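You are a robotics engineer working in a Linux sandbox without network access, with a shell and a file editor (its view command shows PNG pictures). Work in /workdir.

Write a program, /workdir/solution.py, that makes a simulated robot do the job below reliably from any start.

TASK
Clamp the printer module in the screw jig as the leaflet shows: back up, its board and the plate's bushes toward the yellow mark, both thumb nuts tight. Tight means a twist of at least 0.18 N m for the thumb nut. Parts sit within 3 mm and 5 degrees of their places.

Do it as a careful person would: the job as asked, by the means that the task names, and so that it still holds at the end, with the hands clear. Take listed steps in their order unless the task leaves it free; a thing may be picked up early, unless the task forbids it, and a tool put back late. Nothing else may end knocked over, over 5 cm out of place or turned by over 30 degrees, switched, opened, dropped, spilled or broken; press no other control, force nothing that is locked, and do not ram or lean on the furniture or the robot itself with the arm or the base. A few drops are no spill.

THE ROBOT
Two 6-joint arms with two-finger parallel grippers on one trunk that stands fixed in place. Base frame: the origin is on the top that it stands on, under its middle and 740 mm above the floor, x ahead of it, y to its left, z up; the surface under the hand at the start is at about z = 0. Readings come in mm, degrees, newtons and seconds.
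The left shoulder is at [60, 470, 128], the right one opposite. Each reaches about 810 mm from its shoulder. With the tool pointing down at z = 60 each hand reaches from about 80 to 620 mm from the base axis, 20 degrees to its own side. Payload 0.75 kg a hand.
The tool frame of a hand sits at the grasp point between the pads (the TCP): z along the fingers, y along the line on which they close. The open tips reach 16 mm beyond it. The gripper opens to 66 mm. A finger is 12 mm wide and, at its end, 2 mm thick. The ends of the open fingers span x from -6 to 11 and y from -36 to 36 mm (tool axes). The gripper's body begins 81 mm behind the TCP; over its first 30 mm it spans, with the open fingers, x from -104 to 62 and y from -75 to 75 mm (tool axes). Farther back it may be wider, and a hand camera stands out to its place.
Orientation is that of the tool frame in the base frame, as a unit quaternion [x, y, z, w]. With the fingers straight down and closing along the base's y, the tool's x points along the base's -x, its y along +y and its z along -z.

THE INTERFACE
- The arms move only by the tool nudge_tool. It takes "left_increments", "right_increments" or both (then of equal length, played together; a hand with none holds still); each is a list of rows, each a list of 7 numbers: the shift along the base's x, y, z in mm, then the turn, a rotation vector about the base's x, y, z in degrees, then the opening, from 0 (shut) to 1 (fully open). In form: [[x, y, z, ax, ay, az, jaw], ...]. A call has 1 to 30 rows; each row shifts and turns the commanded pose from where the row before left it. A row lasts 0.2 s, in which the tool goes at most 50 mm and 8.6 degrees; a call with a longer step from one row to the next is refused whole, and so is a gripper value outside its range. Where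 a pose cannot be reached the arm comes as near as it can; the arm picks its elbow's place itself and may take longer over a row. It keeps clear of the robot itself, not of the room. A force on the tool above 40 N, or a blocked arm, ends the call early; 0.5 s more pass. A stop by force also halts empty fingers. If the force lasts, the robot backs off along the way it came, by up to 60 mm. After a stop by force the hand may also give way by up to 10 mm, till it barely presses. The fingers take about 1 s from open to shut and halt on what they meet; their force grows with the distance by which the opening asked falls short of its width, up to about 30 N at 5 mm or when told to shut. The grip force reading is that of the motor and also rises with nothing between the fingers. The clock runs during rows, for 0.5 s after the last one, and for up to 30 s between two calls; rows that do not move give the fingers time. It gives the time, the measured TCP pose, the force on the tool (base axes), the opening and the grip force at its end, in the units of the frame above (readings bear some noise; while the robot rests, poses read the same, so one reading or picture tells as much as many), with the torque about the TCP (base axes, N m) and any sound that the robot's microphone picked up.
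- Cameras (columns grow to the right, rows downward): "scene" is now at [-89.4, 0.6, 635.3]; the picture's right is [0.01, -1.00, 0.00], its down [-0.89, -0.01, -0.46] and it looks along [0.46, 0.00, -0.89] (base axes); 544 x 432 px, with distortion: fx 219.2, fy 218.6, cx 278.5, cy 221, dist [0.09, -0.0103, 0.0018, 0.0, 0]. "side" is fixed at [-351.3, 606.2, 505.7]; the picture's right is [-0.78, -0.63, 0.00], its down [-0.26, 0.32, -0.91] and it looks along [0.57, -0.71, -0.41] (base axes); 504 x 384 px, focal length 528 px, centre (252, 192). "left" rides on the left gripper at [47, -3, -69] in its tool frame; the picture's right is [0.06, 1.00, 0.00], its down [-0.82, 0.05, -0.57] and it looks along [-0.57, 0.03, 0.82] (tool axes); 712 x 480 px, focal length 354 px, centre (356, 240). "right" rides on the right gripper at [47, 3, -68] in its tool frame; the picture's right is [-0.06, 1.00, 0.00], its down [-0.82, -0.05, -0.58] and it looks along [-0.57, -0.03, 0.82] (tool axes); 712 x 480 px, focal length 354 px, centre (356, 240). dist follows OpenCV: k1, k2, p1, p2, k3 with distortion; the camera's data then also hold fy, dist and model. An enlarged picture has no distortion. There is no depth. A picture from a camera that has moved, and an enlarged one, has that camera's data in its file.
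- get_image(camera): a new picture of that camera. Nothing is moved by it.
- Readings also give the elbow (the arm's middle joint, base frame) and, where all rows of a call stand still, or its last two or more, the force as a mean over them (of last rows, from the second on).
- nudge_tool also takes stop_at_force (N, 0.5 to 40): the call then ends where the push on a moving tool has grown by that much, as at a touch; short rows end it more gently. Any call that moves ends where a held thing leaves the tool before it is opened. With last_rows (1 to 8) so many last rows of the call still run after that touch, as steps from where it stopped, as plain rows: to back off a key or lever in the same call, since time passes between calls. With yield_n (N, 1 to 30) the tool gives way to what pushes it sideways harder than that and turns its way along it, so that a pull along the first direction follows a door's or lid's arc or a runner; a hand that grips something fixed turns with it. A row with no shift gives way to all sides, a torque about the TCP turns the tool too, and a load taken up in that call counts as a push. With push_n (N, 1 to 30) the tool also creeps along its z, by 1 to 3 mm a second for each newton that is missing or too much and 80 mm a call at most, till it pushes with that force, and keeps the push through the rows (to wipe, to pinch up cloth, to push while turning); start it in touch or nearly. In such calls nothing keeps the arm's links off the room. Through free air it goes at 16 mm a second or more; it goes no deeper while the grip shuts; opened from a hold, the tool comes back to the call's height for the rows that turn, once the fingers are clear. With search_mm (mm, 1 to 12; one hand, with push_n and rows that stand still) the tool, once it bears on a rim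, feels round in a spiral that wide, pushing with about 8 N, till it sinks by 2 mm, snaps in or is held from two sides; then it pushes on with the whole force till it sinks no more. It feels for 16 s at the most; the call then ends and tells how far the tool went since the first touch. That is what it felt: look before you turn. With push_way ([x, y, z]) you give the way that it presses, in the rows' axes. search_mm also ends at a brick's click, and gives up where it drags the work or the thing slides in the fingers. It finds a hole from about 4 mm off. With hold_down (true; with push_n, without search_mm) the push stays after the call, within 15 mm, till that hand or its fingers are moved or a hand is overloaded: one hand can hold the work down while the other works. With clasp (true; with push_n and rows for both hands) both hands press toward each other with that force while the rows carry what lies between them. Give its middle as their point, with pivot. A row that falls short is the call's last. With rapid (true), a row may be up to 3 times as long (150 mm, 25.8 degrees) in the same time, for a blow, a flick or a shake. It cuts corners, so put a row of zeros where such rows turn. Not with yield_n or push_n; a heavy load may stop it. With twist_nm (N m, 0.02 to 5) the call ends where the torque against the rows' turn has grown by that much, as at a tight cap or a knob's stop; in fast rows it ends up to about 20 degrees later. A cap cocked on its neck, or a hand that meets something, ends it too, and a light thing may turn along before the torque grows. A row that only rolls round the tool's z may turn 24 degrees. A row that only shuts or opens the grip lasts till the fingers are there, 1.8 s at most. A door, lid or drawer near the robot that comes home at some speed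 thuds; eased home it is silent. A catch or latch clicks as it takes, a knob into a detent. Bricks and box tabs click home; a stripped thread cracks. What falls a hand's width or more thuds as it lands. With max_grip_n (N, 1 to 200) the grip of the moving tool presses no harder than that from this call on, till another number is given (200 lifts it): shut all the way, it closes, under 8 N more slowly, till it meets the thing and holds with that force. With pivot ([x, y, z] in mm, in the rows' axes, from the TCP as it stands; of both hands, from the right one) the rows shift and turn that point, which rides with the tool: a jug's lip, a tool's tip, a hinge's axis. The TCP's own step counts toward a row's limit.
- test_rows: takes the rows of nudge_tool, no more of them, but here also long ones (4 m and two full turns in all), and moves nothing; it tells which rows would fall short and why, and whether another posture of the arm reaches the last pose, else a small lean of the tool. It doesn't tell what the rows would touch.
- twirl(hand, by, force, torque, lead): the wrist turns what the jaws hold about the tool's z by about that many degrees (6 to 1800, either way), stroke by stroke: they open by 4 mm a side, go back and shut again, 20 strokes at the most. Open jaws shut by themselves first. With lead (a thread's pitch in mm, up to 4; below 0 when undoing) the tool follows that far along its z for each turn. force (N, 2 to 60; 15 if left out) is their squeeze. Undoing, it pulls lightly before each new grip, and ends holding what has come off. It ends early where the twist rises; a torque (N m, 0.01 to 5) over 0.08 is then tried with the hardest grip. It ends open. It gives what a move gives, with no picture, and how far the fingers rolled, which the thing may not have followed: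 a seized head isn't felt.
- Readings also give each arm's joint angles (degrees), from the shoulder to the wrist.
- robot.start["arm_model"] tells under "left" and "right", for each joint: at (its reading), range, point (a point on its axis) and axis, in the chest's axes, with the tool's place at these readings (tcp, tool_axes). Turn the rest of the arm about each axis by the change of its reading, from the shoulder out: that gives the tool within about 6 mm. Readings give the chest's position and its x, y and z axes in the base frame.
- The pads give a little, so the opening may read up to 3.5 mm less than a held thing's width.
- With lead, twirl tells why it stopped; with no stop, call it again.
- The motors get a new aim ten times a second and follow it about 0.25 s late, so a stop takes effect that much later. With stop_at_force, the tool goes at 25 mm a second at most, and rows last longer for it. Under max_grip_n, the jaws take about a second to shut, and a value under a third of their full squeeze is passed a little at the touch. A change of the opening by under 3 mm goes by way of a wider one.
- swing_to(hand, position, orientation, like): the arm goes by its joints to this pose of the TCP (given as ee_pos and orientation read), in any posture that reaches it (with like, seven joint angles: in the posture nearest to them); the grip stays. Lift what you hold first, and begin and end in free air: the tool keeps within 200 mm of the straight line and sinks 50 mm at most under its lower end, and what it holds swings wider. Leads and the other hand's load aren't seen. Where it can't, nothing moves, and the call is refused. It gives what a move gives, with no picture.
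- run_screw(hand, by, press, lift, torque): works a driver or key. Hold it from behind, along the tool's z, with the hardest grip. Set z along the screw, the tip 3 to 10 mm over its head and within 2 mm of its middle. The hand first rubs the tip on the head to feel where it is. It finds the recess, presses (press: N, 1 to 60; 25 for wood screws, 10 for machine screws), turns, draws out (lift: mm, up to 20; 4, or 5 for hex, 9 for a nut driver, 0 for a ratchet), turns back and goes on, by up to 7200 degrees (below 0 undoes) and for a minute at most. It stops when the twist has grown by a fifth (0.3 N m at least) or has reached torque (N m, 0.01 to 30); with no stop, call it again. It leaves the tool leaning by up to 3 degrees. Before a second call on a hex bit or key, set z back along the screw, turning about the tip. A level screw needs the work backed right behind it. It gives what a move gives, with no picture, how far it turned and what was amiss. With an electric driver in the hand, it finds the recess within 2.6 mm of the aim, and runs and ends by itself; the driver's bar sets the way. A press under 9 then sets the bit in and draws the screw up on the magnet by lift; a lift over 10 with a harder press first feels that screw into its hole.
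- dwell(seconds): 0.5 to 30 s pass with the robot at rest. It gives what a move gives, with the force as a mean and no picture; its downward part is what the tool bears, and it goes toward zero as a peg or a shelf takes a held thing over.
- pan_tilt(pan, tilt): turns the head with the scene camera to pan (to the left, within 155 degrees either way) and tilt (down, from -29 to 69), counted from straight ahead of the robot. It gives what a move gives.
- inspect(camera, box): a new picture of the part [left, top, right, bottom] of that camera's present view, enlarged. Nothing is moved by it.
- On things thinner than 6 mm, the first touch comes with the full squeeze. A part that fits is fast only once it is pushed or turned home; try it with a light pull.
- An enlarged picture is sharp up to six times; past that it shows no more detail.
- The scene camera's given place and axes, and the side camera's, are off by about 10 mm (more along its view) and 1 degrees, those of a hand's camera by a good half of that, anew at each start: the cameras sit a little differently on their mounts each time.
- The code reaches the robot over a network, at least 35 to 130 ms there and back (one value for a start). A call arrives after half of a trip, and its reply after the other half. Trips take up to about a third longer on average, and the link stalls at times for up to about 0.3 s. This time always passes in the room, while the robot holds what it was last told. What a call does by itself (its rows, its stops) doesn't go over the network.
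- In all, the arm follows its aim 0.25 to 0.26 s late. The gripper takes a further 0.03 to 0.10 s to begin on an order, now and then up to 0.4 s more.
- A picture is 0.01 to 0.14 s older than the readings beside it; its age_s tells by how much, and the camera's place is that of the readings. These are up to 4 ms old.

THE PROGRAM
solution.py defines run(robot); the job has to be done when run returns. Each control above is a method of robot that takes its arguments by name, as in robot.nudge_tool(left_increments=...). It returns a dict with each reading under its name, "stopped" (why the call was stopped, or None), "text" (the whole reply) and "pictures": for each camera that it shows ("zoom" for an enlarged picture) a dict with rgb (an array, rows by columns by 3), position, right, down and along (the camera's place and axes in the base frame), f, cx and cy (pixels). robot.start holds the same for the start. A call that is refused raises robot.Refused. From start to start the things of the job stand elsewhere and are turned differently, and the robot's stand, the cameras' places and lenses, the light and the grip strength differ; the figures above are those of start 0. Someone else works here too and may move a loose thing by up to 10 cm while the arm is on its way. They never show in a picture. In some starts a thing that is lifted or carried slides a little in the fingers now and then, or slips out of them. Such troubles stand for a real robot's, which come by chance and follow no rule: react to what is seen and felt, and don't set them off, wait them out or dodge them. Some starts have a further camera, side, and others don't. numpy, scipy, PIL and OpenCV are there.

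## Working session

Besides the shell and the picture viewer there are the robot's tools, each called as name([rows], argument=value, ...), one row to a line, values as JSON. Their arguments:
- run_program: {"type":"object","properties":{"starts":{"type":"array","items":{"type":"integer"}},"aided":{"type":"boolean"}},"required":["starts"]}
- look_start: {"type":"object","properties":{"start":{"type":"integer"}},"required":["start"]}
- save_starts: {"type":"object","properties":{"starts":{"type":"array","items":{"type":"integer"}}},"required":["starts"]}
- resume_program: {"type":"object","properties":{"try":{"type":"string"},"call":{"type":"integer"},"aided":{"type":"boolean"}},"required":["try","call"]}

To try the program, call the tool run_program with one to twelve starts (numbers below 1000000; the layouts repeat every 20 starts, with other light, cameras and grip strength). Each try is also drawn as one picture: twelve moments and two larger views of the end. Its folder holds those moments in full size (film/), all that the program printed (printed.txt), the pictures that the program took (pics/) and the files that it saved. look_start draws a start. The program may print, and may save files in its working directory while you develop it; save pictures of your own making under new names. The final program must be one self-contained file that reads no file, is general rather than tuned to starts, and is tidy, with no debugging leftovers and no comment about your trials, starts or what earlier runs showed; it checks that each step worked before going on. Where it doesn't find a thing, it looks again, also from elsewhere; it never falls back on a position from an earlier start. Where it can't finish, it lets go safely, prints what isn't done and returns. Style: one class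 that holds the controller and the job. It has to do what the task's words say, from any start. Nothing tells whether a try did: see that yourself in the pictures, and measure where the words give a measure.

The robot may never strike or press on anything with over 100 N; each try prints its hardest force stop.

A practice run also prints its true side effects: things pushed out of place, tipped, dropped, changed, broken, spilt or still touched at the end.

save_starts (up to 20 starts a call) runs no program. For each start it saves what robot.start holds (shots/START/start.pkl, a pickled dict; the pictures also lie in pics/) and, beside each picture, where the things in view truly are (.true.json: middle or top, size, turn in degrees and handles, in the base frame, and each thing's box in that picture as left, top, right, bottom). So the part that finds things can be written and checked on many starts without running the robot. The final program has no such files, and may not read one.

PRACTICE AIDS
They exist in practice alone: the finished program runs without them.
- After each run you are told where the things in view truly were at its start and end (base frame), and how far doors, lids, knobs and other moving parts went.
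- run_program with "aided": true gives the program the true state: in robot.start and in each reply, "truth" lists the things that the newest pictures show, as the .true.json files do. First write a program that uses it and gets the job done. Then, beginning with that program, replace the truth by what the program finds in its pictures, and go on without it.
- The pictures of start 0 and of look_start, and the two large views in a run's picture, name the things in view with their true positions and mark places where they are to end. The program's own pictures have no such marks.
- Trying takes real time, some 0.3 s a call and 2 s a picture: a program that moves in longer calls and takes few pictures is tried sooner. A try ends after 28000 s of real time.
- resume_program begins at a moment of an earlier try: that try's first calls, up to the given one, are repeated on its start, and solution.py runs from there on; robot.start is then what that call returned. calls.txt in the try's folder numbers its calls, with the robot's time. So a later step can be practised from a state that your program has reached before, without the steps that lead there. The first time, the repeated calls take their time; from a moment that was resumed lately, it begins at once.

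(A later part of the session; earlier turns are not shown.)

```bash
cd /workdir && cat src/c_job.py; cat src/z_dev.py
```

```text
# ---------------------------------------------------------------- the controller and the job

HANDS = ("left", "right")
NUTS = ("nut 1", "nut 2")
LOOSE = ("nest", "module", "plate") + NUTS
FRAMES = HANDS + ("head", "left camera", "right camera", "scene camera", "jig", "leaflet") + LOOSE
SLOT = {name: slice(6 * n, 6 * n + 6) for n, name in enumerate(FRAMES)}
PARK = {"left": pose((240, 370, 236)) @ DOWN, "right": pose((240, -370, 236)) @ DOWN}
SLACK = np.radians([0.35, 2.1, 0.7, 0.4, 0.45, 0.5])    # by how much each joint's aim turns back before it follows
TRAVEL = 112.0                                          # height of the TCP that clears the jig with a thing in hand
ON_TABLE = spread((12, 12, 0.2), (0.1, 0.1, 6))


class Job:
    """Keeps one estimate of where the hands, the cameras and the things are, and does the job with it.

    Each frame hangs on a parent by a pose; a hand's unknowns are the errors of its joint readings.
    Every picture corrects them all, by their joint covariance."""

    def __init__(self, robot):
        self.robot, self.reply = robot, robot.start
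        self.parent, self.within = {}, {}
        self.doubt = np.zeros((6 * len(FRAMES), 6 * len(FRAMES)))
        self.arms = {hand: self.new_arm(hand) for hand in HANDS}
        self.masks = None
        self.put("head", None, np.eye(4), spread(0, 0))
        self.put("scene camera", "head", np.eye(4), spread(10, 1))
        for hand, arm in self.arms.items():
            self.put(hand + " camera", hand, arm.mount, spread((3.5, 3.5, 7), 0.4))
            self.loosen(hand, np.diag(np.radians([2.5] * 6) ** 2))

    def new_arm(self, hand):
        start = self.robot.start
        model, chest = start["arm_model"][hand], np.array(start["chest position"])
        axes, tool = np.array(model["axis"])[JOINTS], pose(model["tcp"] + chest)
        tool[:3, :3] = Rotation.from_matrix(np.transpose(model["tool_axes"])).as_matrix()
        arm = SimpleNamespace(points=np.array(model["point"])[JOINTS] + chest, tool=tool,
                              axes=axes / np.linalg.norm(axes, axis=1)[:, None], rest=np.radians(model["at"])[JOINTS],
                              limits=np.radians(model["range"])[JOINTS], offsets=np.zeros(6), lag=np.zeros(6),
                              way=np.zeros(6), opening=66.0, width=start[hand + "_grip_width"],
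                              mount=inv(self.reading(hand)) @ prepare(start["pictures"][hand]).given)
        arm.angles = arm.aim = solve(arm, self.reading(hand), arm.rest)
        return arm

    # ------------------------------------------------------------ the estimate

    def locate(self, name):
        """A frame's pose in the base frame, and how it moves with the unknowns."""
        slope = np.zeros((6, len(self.doubt)))
        if name is None:
            return np.eye(4), slope
        if name in HANDS:
            arm = self.arms[name]
            at, slope[:, SLOT[name]] = chain(arm, arm.angles + arm.offsets)
            return at, slope
        at, slope = self.locate(self.parent[name])
        slope = adjoint(inv(self.within[name])) @ slope
        slope[:, SLOT[name]] += np.eye(6)
        return at @ self.within[name], slope

    def between(self, frame, name):
        """The pose of name in frame, and how it moves with the unknowns."""
        (first, first_slope), (second, second_slope) = self.locate(frame), self.locate(name)
        at = inv(first) @ second
        return at, second_slope - adjoint(inv(at)) @ first_slope

    def where(self, name, frame=None):
        return self.between(frame, name)[0]

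    def loosen(self, name, doubt):
        self.doubt[SLOT[name], SLOT[name]] += doubt

    def put(self, name, parent, at, doubt):
        """Forgets what was known of a frame and sets it anew."""
        self.parent[name], self.within[name] = parent, at
        self.doubt[SLOT[name]] = self.doubt[:, SLOT[name]] = 0
        self.loosen(name, doubt)

    def hang(self, name, parent, doubt):
        """From now on a thing moves with this parent; the change may have shifted it by the doubt."""
        change = np.eye(len(self.doubt))
        at, change[SLOT[name]] = self.between(parent, name)
        self.parent[name], self.within[name] = parent, at
        self.doubt = change @ self.doubt @ change.T
        self.loosen(name, doubt)

    def expect(self, frame, name):
        """Where name should be seen in frame, the doubt about that, and the gain for what is seen."""
        at, slope = self.between(frame, name)
        doubt = slope @ self.doubt @ slope.T + spread(0.15, 0.12)
        return at, doubt, self.doubt @ slope.T @ np.linalg.inv(doubt), slope

    def learn(self, frame, name, seen):
        """Takes in a fit of name in frame."""
        guess, doubt, gain, slope = self.expect(frame, name)
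        shift = slope @ gain @ twist(inv(guess) @ seen.at)
        for _ in range(3):
            at, _, step_gain, _ = self.expect(frame, name)
            step = step_gain @ twist(inv(at) @ guess @ pose(shift[:3], shift[3:]))
            for hand, arm in self.arms.items():
                arm.offsets = arm.offsets + step[SLOT[hand]]
            for other in self.within:
                self.within[other] = self.within[other] @ pose(step[SLOT[other]][:3], step[SLOT[other]][3:])
        _, doubt, gain, _ = self.expect(frame, name)
        self.doubt -= gain @ (doubt - np.linalg.inv(np.linalg.inv(doubt) + seen.info)) @ gain.T
        self.doubt = (self.doubt + self.doubt.T) / 2

    # ------------------------------------------------------------ seeing

    def model(self, name):
        if name in HANDS:
            return fingers(self.arms[name].width)
        return LEAFLET if name == "leaflet" else KINDS[name.split()[0]].model

    def picture(self, camera, part=None):
        """A new view from a camera, or of a part of its picture, enlarged."""
        if part is None:
            view = prepare(self.robot.get_image(camera=camera)["pictures"][camera])
        else:
            view = prepare(self.robot.inspect(camera=camera, box=[int(edge) for edge in part])["pictures"]["zoom"])
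        view.camera = camera + " camera"
        if camera == "scene":
            self.within["head"] = view.given
        return view

    def examine(self, view, name):
        """The fit of a thing in a view, near where it is expected."""
        guess, doubt = self.expect(view.camera, name)[:2]
        near = [other for other in HANDS + ("jig",) + LOOSE if other != name and (
            view.camera == other + " camera"
            or other in self.within and np.linalg.norm(self.where(other, name)[:3, 3]) < 200)]
        model, others = self.model(name), [(self.model(other), self.where(other, view.camera)) for other in near]
        seen = fit(view, model, guess, doubt, others, reach=6, start=rough(view, model, guess, doubt, others))
        miss = twist(inv(guess) @ seen.at)
        seen.surprise = np.sqrt(miss @ np.linalg.solve(doubt, miss))
        seen.good = seen.support > 0.55 and seen.count >= 16 and seen.surprise < 7
        return seen

    def sight(self, view, name):
        """Whether the view shows a thing about where it is expected; if so, the estimate takes it in."""
        seen = self.examine(view, name)
        if seen.good:
            self.learn(view.camera, name, seen)
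        return seen.good

    def close_view(self, point):
        """An enlarged view from the head of what is round a point."""
        x, y = project(self.overview, apply(self.where(None, "scene camera"), point))
        half = np.array([1.26, 1]) * 125 * self.overview.f / np.linalg.norm(point - self.where("head")[:3, 3])
        x, y = np.clip((x, y), half, self.overview.size - half)
        return self.picture("scene", (x - half[0], y - half[1], x + half[0], y + half[1]))

    def find(self, name):
        """Finds a thing on the table among the patches of its colour in the overview."""
        kind, best = KINDS[name.split()[0]], None
        for x, y, turn, score in patches(self.masks, kind.colour, kind.size):
            taken = [other for other in NUTS if other != name and other in self.within
                     and np.hypot(*(self.where(other)[:2, 3] - (x, y))) < 24]
            if best is not None and best[0] > 0.7 or taken and name in NUTS:
                continue
            view = self.close_view(np.array([x, y, 10]))
            for extra in kind.turns:
                guess = level(x, y, 0, turn + extra) @ pose((0, -7.5 * (name == "plate"), 0))
                self.put(name, None, guess, ON_TABLE)
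                seen = self.examine(view, name)
                if seen.good and (best is None or seen.support > best[0]):
                    best = seen.support, guess, seen
        if best is None:
            self.within.pop(name, None)
            return False
        self.put(name, None, best[1], ON_TABLE)
        self.learn("scene camera", name, best[2])
        return True

    def survey(self, names):
        """With the hands out of the way, finds these things with the head camera, from other angles if need be."""
        for hand in HANDS:
            self.travel(hand, PARK[hand], 8)
        for name in names:
            self.within.pop(name, None)
        for pan, tilt in ((0, 60), (25, 55), (-25, 55), (0, 69)):
            self.call("pan_tilt", pan=pan, tilt=tilt)
            self.overview = self.picture("scene")
            self.masks = colour_masks(self.overview, self.where("scene camera"))
            for x, y, turn, _ in patches(self.masks, "pale", (20, 400), front=True)[:1]:
                self.put("leaflet", None, level(x, y, 0, turn), spread(0, 0))
            names = [name for name in names if not self.find(name)]
            if not names:
                break
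        return not names

    def calibrate(self, hand):
        """Learns from the look of the fingers how the hand's camera really sits."""
        for opening in (20, 66):
            self.grip(hand, opening)
            self.sight(self.picture(hand), hand)

    # ------------------------------------------------------------ moving

    def reading(self, hand):
        at = pose(self.reply[hand + "_ee_pos"])
        at[:3, :3] = Rotation.from_quat(self.reply[hand + "_orientation"]).as_matrix()
        return at

    def call(self, control, **arguments):
        """Works a control and takes in the readings; the farther an arm has gone, the less its errors are known."""
        self.reply = getattr(self.robot, control)(**arguments)
        for hand, arm in self.arms.items():
            moved = twist(inv(chain(arm, arm.angles)[0]) @ self.reading(hand))
            drift = 0.15 ** 2 * np.linalg.norm(moved[:3]) / 100 + 0.1 ** 2 * np.linalg.norm(moved[3:])
            self.loosen(hand, np.eye(6) * np.radians(1) ** 2 * drift)
            read = np.radians(self.reply[hand + "_joint angles"])[JOINTS]
            angles = solve(arm, self.reading(hand), read)
            arm.angles, arm.width = read if angles is None else angles, self.reply[hand + "_grip_width"]
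        return self.reply

    def posture(self, hand, target, bend=27):
        """The joint readings with which the tool truly is at the target, or None if that is out of easy reach."""
        arm = self.arms[hand]
        angles = solve(arm, target, arm.rest)
        if angles is None:
            return None
        angles = angles - arm.offsets
        within = np.all(np.abs(angles - arm.limits.mean(1)) < np.ptp(arm.limits, axis=1) / 2 - np.radians(5))
        return angles if within and angles[2] > np.radians(bend) and abs(angles[3]) < 1.3 else None

    def drive(self, hand, aims, **options):
        """Leads the arm's aim through these joint angles, a row each."""
        arm = self.arms[hand]
        poses = [chain(arm, angles)[0] for angles in [arm.aim] + aims]
        rows = [[*(b[:3, 3] - a[:3, 3]), *np.degrees(a[:3, :3] @ twist(inv(a) @ b)[3:]), arm.opening / 66]
                for a, b in zip(poses, poses[1:])]
        for first in range(0, len(rows), 30):
            if self.call("nudge_tool", **{hand + "_increments": rows[first:first + 30]}, **options)["stopped"]:
                arm.aim = arm.angles + arm.lag
                return False
        arm.aim = aims[-1]
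        return True

    def step(self, hand, target, speed=35):
        """One straight move toward a true pose, with the joints' slack taken up first. Gives what is left to go."""
        arm, want = self.arms[hand], self.posture(hand, target, bend=16)
        if want is None:
            raise RuntimeError(f"the {hand} hand cannot reach where it has to go")
        start, miss = arm.angles, want - arm.angles
        way = np.where(np.abs(miss) > np.radians(0.1), np.sign(miss), arm.way)
        lag = arm.lag + (way - arm.way) * SLACK / 2
        ends = [chain(arm, angles)[0][:3, 3] for angles in (start, want)]
        rows = int(1.5 * max(np.linalg.norm(ends[1] - ends[0]) / speed, np.degrees(np.abs(miss).max()) / 7)) + 2
        aims = []
        for share in (1 - np.cos(np.linspace(0, np.pi, rows + 1)[1:])) / 2:
            at = chain(arm, start + share * miss)[0]
            at[:3, 3] = ends[0] + share * (ends[1] - ends[0])
            angles = solve(arm, at, start + share * miss)
            aims.append((start + share * miss if angles is None else angles) + lag)
        self.drive(hand, aims + aims[-1:])
        arm.way, arm.lag = way, np.clip(arm.aim - arm.angles, -0.07, 0.07)
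        return self.left_to(hand, target)

    def left_to(self, hand, target):
        """The shift and the turn, in the base's axes, from the finger tips to where the target puts them."""
        at = self.where(hand)
        return np.r_[apply(target, TIP) - apply(at, TIP), np.degrees(at[:3, :3] @ twist(inv(at) @ target)[3:])]

    def go(self, hand, target, within=1.0, tries=4, speed=35):
        """Moves straight to a true pose, again and again until the hand is within so many mm of it."""
        for _ in range(tries):
            if np.linalg.norm(self.left_to(hand, target) * (1, 1, 0.4, 0.6, 0.6, 0.8)) < within:
                return True
            self.step(hand, target, speed)
        return False

    def travel(self, hand, target, within=3.0):
        """Goes to a true pose by way of a height that clears the things on the table."""
        at = self.where(hand)
        if np.linalg.norm(self.left_to(hand, target)[[0, 1, 5]]) > 12:
            for corner in (at, target):
                if corner[2, 3] < TRAVEL - 5:
                    self.go(hand, self.feasible(hand, raised(corner, TRAVEL - corner[2, 3])), 6, 2)
        self.go(hand, target, within)

    def feasible(self, hand, target):
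        """The target, leaning toward the shoulder as far as is needed to reach it."""
        toward = self.arms[hand].points[1] - target[:3, 3]
        axis = np.cross((0, 0, 1), toward) / np.hypot(*toward[:2])
        for lean in np.radians(np.arange(0, 41, 4)):
            at = pose(target[:3, 3]) @ pose(turn=axis * lean) @ pose(-target[:3, 3]) @ target
            if self.posture(hand, at) is not None:
                return at
        return target

    def grip(self, hand, opening):
        arm = self.arms[hand]
        arm.opening = float(np.clip(opening, 0, 66))
        self.drive(hand, [arm.aim] * 2)

    # ------------------------------------------------------------ planning

    def clearance(self, target, opening, without):
        """How far the hand at this pose stays from everything but these things."""
        points = apply(target, hand_points(opening))
        gaps = [gap_to(self.model(name), apply(inv(self.where(name)), points)) for name in ("jig", "leaflet") + LOOSE
                if name in self.within and name not in without]
        return min(gaps + [gap_to(ROBOT, points), points[:, 2].min() + 3])

    def strain(self, hand, target, opening, without):
        """A cost for working at this pose: it grows with a straight elbow, a wound-up wrist and things nearby."""
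        low, high = self.posture(hand, target), self.posture(hand, raised(target, 35))
        if low is None or high is None:
            return np.inf
        tight = max(0, 8 - self.clearance(target, opening, without))
        return max(0, 55 - np.degrees(high[2])) / 10 + (low[5] / 2.4) ** 4 + tight ** 2 / 20

    def plan(self, name, places, options):
        """The cheapest hand, grasp and place with which a thing can be taken and put down, or None."""
        kind, at, best = KINDS[name.split()[0]], self.where(name), (np.inf, None)
        for hand in HANDS:
            for grasp, cost in options:
                if cost < best[0]:
                    cost += self.strain(hand, at @ grasp, kind.opening, [name])
                for place in places:
                    if cost < best[0]:
                        total = cost + self.strain(hand, place @ grasp, kind.width + 6, [name])
                        best = min(best, (total, (hand, grasp, place)), key=lambda pair: pair[0])
        return best[1]

    # ------------------------------------------------------------ handling

    def pick(self, hand, name, grasp):
        """Takes a thing from where it lies, looking at it on the way down. Whether the hand then holds it."""
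        kind = KINDS[name.split()[0]]
        self.arms[hand].opening = kind.opening
        for height, back in ((130, 35), (65, 20), (30, 0)):
            target = self.where(name) @ grasp
            self.travel(hand, self.feasible(hand, raised(target, height, back * target[:2, 0])), height / 25)
            if not self.sight(self.picture(hand), name):
                return False
        target = self.where(name) @ grasp
        self.go(hand, raised(target, 28), 1.0)
        self.go(hand, raised(target, 10), 1.0, 2, 12)
        self.go(hand, target, 1.0, 2, 12)
        self.grip(hand, 0)
        self.hang(name, hand, spread(1.2, 1.5))
        self.go(hand, raised(self.where(hand), 25), 3, 2, 12)
        return self.holds(hand, name, self.picture(hand))

    def holds(self, hand, name, view):
        """Whether a thing is still in the hand; the estimate follows it if it has slid."""
        if abs(self.arms[hand].width - KINDS[name.split()[0]].width) > 7:
            return False
        for doubt in (spread(0.3, 0.4), spread(4, 6)):
            self.loosen(name, doubt)
            if self.sight(view, name):
                return True
        return False

    def carrying(self, hand, name, place, up=0.0, across=(0, 0)):
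        """The tool's pose that brings the held thing above its place in the jig."""
        return raised(self.where("jig") @ place @ self.where(hand, name), up, across)

    def lookouts(self, hand, name, place, up):
        """Two shifts from above a thing's place from which the camera sees most of the jig past the held thing."""
        rated, mount = [], self.where(hand + " camera", hand)
        others = [(self.model(hand), inv(mount)), (self.model(name), self.where(name, hand + " camera"))]
        for across in [(reach * np.cos(a), reach * np.sin(a)) for reach in (40, 80) for a in np.arange(8) * np.pi / 4]:
            at = self.carrying(hand, name, place, up, across)
            if self.posture(hand, at) is not None and self.clearance(at, 66, [name]) > 8:
                fixed = [(self.model(other), inv(at @ mount) @ self.where(other)) for other in LOOSE
                         if self.parent.get(other) == "jig"]
                line = outline(self.view, JIG, inv(at @ mount) @ self.where("jig"), others + fixed, step=12)
                extent = np.linalg.det(np.cov(line.points[:, :2].T)) ** 0.25 if len(line.points) > 8 else 0
                rated.append((len(line.points) * extent / (1 + np.hypot(*across) / 200), across))
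        rated = [across for _, across in sorted(rated, reverse=True)]
        return [a for a in rated if np.hypot(*np.subtract(a, rated[0])) > 60][:1] + rated[:1]

    def align(self, hand, name, place):
        """Brings the held thing just above its place, by looks at it and the jig. Whether it is still held."""
        up = max(STUD_TOP + 14 - place[2, 3], 22)
        self.view = self.picture(hand)
        for across in self.lookouts(hand, name, place, up):
            target = self.carrying(hand, name, place, up, across)
            if np.linalg.norm(self.left_to(hand, target)[:2]) > 170:
                self.travel(hand, target)
            self.go(hand, target, 3)
            view = self.picture(hand)
            if not self.holds(hand, name, view):
                return False
            self.sight(view, "jig")
        for height in (up, KINDS[name.split()[0]].entry + 4):
            self.go(hand, self.carrying(hand, name, place, height), 1.0, speed=20)
            view = self.picture(hand)
            if not self.holds(hand, name, view):
                return False
            self.sight(view, "jig")
        self.go(hand, self.carrying(hand, name, place, height), 0.5, 6)
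        return True

    def sink(self, hand, depth):
        """Lowers the hand in short steps by this much, or till it bears on something. Gives how far it went."""
        arm, start = self.arms[hand], self.where(hand)
        for share in np.linspace(0, 1, int(depth / 7) + 2)[1:]:
            lag = arm.lag
            if self.step(hand, raised(start, -share * depth), 6)[2] < -3.5:
                arm.lag = lag
                break
        return start[2, 3] - self.where(hand)[2, 3]

    def release(self, hand, name, parent):
        """Eases off, opens a little and draws the hand up."""
        self.step(hand, self.where(hand))
        self.hang(name, parent, spread(0.7, 0.7))
        self.grip(hand, self.arms[hand].width + 9)
        self.go(hand, raised(self.where(hand), 15), 3, 1, 10)
        self.go(hand, self.feasible(hand, raised(self.where(hand), max(10, TRAVEL - self.where(hand)[2, 3]))), 4, 1)

    def fit_part(self, name):
        kind = KINDS[name]
        hand, grasp, place = self.plan(name, [self.where("jig") @ place for place in kind.places], kind.grasps)
        place = inv(self.where("jig")) @ place
        self.travel(HANDS[hand == "left"], PARK[HANDS[hand == "left"]], 8)
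        if not self.pick(hand, name, grasp) or not self.align(hand, name, place):
            raise RuntimeError("lost " + name)
        height = self.where(name, "jig")[2, 3] - place[2, 3]
        went = self.sink(hand, height + 6)
        self.note("sank", went, "of", height)
        self.holds(hand, name, self.picture(hand))
        self.release(hand, name, "jig")
        self.grip(hand, 66)
        view = self.picture(hand)
        self.sight(view, "jig")
        self.sight(view, name)
        self.note("placed", name, twist(inv(place) @ self.where(name, "jig")) * (1, 1, 1, 57.3, 57.3, 57.3))

    def work(self):
        self.survey(("jig",) + LOOSE)
        for hand in HANDS:
            self.calibrate(hand)
        for name in LOOSE[:3]:
            self.fit_part(name)


def run(robot):
    Job(robot).work()


# ================================================================ development only
import pickle, time, traceback
np.set_printoptions(precision=2, suppress=True, linewidth=200)
DEG = np.array([1, 1, 1, 57.3, 57.3, 57.3])


class Dev(Job):
    def __init__(self, robot):
        self.log, self.fits, self.npic, self.ncall, self.truth = [], [], 0, 0, robot.start.get("truth")
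        super().__init__(robot)

    def note(self, *a):
        print("[%d|%.0f]" % (self.ncall, self.reply["t"]), *[round(float(x), 2) if isinstance(x, (float, np.floating)) else x for x in a], flush=True)

    def call(self, control, **k):
        self.ncall += 1
        r = super().call(control, **k)
        self.log.append(dict(n=self.ncall, name=control, k=k, r={a: b for a, b in r.items() if a != "pictures"}))
        if r["stopped"]:
            self.note("STOPPED", r["stopped"])
        if control == "twirl" or "sound" in r["text"] or "heard" in r["text"]:
            self.note(control, [l for l in r["text"].split("\n") if not l.startswith(("left", "right", "chest", "head", "t:"))])
        return r

    def picture(self, camera, part=None):
        self.ncall += 1
        v = super().picture(camera, part)
        v.n = self.ncall
        cv2.imwrite("v%03d.jpg" % v.n, v.rgb[..., ::-1], [1, 97])
        return v

    def examine(self, view, name):
        guess, doubt = self.expect(view.camera, name)[:2]
        s = super().examine(view, name)
        self.fits.append(dict(n=view.n, name=name, camera=view.camera, f=view.f, centre=view.centre, given=view.given, guess=guess, doubt=doubt, seen=s,
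                              frames={o: self.where(o, view.camera) for o in list(self.within) + list(HANDS) + [None]}, parent=dict(self.parent),
                              widths={h: a.width for h, a in self.arms.items()}))
        if view.camera != "scene camera" or s.support > 0.5:
            self.note("  see", name, view.camera[0], "sup", s.support, "n", s.count, "sur", s.surprise, twist(inv(guess) @ s.at) * DEG, "" if s.good else "BAD")
        return s

    def step(self, hand, target, speed=35):
        before = self.left_to(hand, target)
        left = super().step(hand, target, speed)
        if VERBOSE:
            a = self.arms[hand]
            self.note("    step", hand[0], "%.1f" % np.linalg.norm(before[:3]), "left", left, "lag", np.degrees(a.lag), "F", self.reply[hand + "_contact_force"])
        return left

    def grip(self, hand, opening):
        super().grip(hand, opening)
        self.note("grip", hand, opening, "->", self.arms[hand].width, self.reply[hand + "_finger_force"])

    def plan(self, name, *a):
        t = time.time()
        p = super().plan(name, *a)
        self.note("plan", name, self.where(name)[:3, 3], p and (p[0], p[1][:3, 3], p[1][:3, 0], p[1][:3, 2]), "%.1fs" % (time.time() - t))
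        return p

    def finish(self):
        for h, a in self.arms.items():
            self.note(h, "offsets", np.degrees(a.offsets), "mount", twist(inv(a.mount) @ self.within[h + " camera"]) * DEG)
        pickle.dump(dict(log=self.log, fits=self.fits), open("log.pkl", "wb"))


VERBOSE = True


def run(robot):
    job = Dev(robot)
    try:
        job.work()
    except Exception:
        traceback.print_exc()
        print(traceback.format_exc())
    job.finish()
```

```bash
cd /workdir && ls runs runs/*006* runs/*006*/* | head -120; cat w/ov.py; cat w/mont.py; ls w
```

```text
runs/006_start0/calls.txt
runs/006_start0/film.png
runs/006_start0/log.pkl
runs/006_start0/printed.txt
runs/006_start0/solution.py
runs/006_start0/v004.jpg
runs/006_start0/v005.jpg
runs/006_start0/v006.jpg
runs/006_start0/v007.jpg
runs/006_start0/v008.jpg
runs/006_start0/v009.jpg
runs/006_start0/v010.jpg
runs/006_start0/v011.jpg
runs/006_start0/v012.jpg
runs/006_start0/v013.jpg
runs/006_start0/v014.jpg
runs/006_start0/v015.jpg
runs/006_start0/v017.jpg
runs/006_start0/v019.jpg
runs/006_start0/v021.jpg
runs/006_start0/v023.jpg
runs/006_start0/v026.jpg
runs/006_start0/v029.jpg
runs/006_start0/v033.jpg
runs/006_start0/v040.jpg
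runs/006_start0/v041.jpg
runs/006_start0/v044.jpg
runs/006_start0/v046.jpg
runs/006_start0/v049.jpg
runs/006_start0/v052.jpg
runs/006_start0/v066.jpg
runs/006_start0/v072.jpg
runs/006_start0/v077.jpg
runs/006_start0/v080.jpg
runs/006_start0/v087.jpg
runs/006_start0/v098.jpg
runs/006_start0/v099.jpg
runs/006_start0/v103.jpg
runs/006_start0/v105.jpg
runs/006_start0/v110.jpg
runs/006_start0/v114.jpg
runs/006_start0/v123.jpg
runs/006_start0/v129.jpg

runs:
002_start0
003_start0
004_start0
005_start0
006_start0
007_start0
007_start10
007_start7

runs/006_start0:
calls.txt
film
film.png
log.pkl
pics
printed.txt
solution.py
v004.jpg
v005.jpg
v006.jpg
v007.jpg
v008.jpg
v009.jpg
v010.jpg
v011.jpg
v012.jpg
v013.jpg
v014.jpg
v015.jpg
v017.jpg
v019.jpg
v021.jpg
v023.jpg
v026.jpg
v029.jpg
v033.jpg
v040.jpg
v041.jpg
v044.jpg
v046.jpg
v049.jpg
v052.jpg
v066.jpg
v072.jpg
v077.jpg
v080.jpg
v087.jpg
v098.jpg
v099.jpg
v103.jpg
v105.jpg
v110.jpg
v114.jpg
v123.jpg
v129.jpg

runs/006_start0/film:
00_0s.png
01_8s.png
02_26s.png
03_37s.png
04_49s.png
05_65s.png
06_77s.png
07_98s.png
08_111s.png
09_126s.png
10_150s.png
11_159s.png

runs/006_start0/pics:
000_left.json
000_left.png
000_right.json
000_right.png
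"""usage: ov.py RUN cols width n:name ...   (refit=1 to refit with the present code)"""
import sys,pickle,glob,os; sys.path.insert(0,'.'); sys.path.insert(0,'w')
import solution as S, numpy as np, cv2
from types import SimpleNamespace as N
from mont import mont
def load(run):
    d=glob.glob(f'/workdir/runs/{run}*')[0]; L=pickle.load(open(d+'/log.pkl','rb')); L['dir']=d; return L
def view(L,f):
    rgb=cv2.imread('%s/v%03d.jpg'%(L['dir'],f['n']))[...,::-1].astype(np.float32)
    return N(rgb=rgb,tints=S.tint(rgb),f=f['f'],centre=f['centre'],size=np.array(rgb.shape[1::-1]),given=f['given'])
def model(f,name): return S.fingers(f['widths'][name]) if name in S.HANDS else S.KINDS[name.split()[0]].model
def others(f):
    fr=f['frames']; return [(model(f,o),fr[o]) for o in S.HANDS+('jig',)+S.LOOSE if o!=f['name'] and o in fr and (f['camera']==o+' camera' or o not in S.HANDS and np.linalg.norm(fr[o][:3,3]-fr[f['name']][:3,3])<200)]
def draw(v,r,crop=True,txt=''):
    k=3; im=cv2.resize(np.ascontiguousarray(v.rgb[...,::-1]).astype(np.uint8),None,fx=k,fy=k,interpolation=cv2.INTER_CUBIC)
    if hasattr(r,'line'):
        px=S.project(v,S.apply(r.at,r.line.points))
        for p,ok in zip(px,r.found&(np.abs(r.miss)<1.5)): cv2.circle(im,tuple(np.round(((p+0.5)*k-0.5)*16).astype(int).tolist()),30,(0,255,0) if ok else (255,0,255),-1,cv2.LINE_AA,4)
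        if crop:
            c=(px.max(0)+px.min(0))/2*k; h=max(np.ptp(px[:,0])*0.75,np.ptp(px[:,1]))*k*0.6+30; h=min(h,240*k)
            im=cv2.getRectSubPix(im,(int(h*2.66),int(h*2)),tuple(np.clip(c,(h*1.33,h),np.array(im.shape[1::-1])-(h*1.33,h))))
    im=cv2.resize(im,(800,int(800*im.shape[0]/im.shape[1])),interpolation=cv2.INTER_AREA); cv2.putText(im,txt,(5,22),0,0.8,(255,0,255),2)
    return im
if __name__=='__main__':
    L=load(sys.argv[1]); ims=[]
    for a in sys.argv[4:]:
        n,name=a.split(':'); f=max([f for f in L['fits'] if f['n']==int(n) and f['name'].startswith(name)],key=lambda f:f['seen'].support); v=view(L,f); r=f['seen']
        if os.environ.get('refit'):
            m=model(f,f['name']); r=S.fit(v,m,f['guess'],f['doubt'],others(f),reach=6,start=S.rough(v,m,f['guess'],f['doubt'],others(f)))
        ims.append(draw(v,r,txt='%s %.2f'%(a,r.support)))
    mont(ims,'w/m.png',int(sys.argv[2]),int(sys.argv[3]))
import sys,cv2,numpy as np,glob
def mont(files,out,cols=3,w=640):
    ims=[]
    for f in files:
        im=cv2.imread(f) if isinstance(f,str) else f
        im=cv2.resize(im,(w,int(im.shape[0]*w/im.shape[1])),interpolation=cv2.INTER_AREA if w<im.shape[1] else cv2.INTER_CUBIC)
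        if isinstance(f,str): cv2.putText(im,f.split('/')[-1][:-4],(4,16),0,0.55,(255,0,255),2)
        ims.append(im)
    h=max(i.shape[0] for i in ims)
    ims=[np.pad(i,((0,h-i.shape[0]),(0,0),(0,0))) for i in ims]
    while len(ims)%cols: ims.append(np.zeros_like(ims[0]))
    cv2.imwrite(out,np.vstack([np.hstack(ims[r:r+cols]) for r in range(0,len(ims),cols)]))
if __name__=='__main__':
    run=glob.glob('runs/%s*'%sys.argv[1])[0]; cols=int(sys.argv[2]); w=int(sys.argv[3])
    fs=[]
    for a in sys.argv[4:]:
        g=sorted(glob.glob(f'{run}/pics/{int(a):03d}_*.png')) if a.isdigit() else sorted(glob.glob(f'{run}/{a}'))
        fs+=g
    mont(fs,'w/m.png',cols,w)
C.pkl
M0.pkl
a.png
a1.py
a2.py
a3.py
a4.py
a5.py
a6.pkl
a6.py
a7.py
a8.py
a9.py
b.png
b1.py
b2.py
b3.py
b4.py
c1.py
c2.py
c3.py
c4.py
c5.py
cal.py
d1.py
kin.py
lg.py
m.png
m1.png
models.py
mont.py
ov.py
plot.py
vis.py
xbase.py
```

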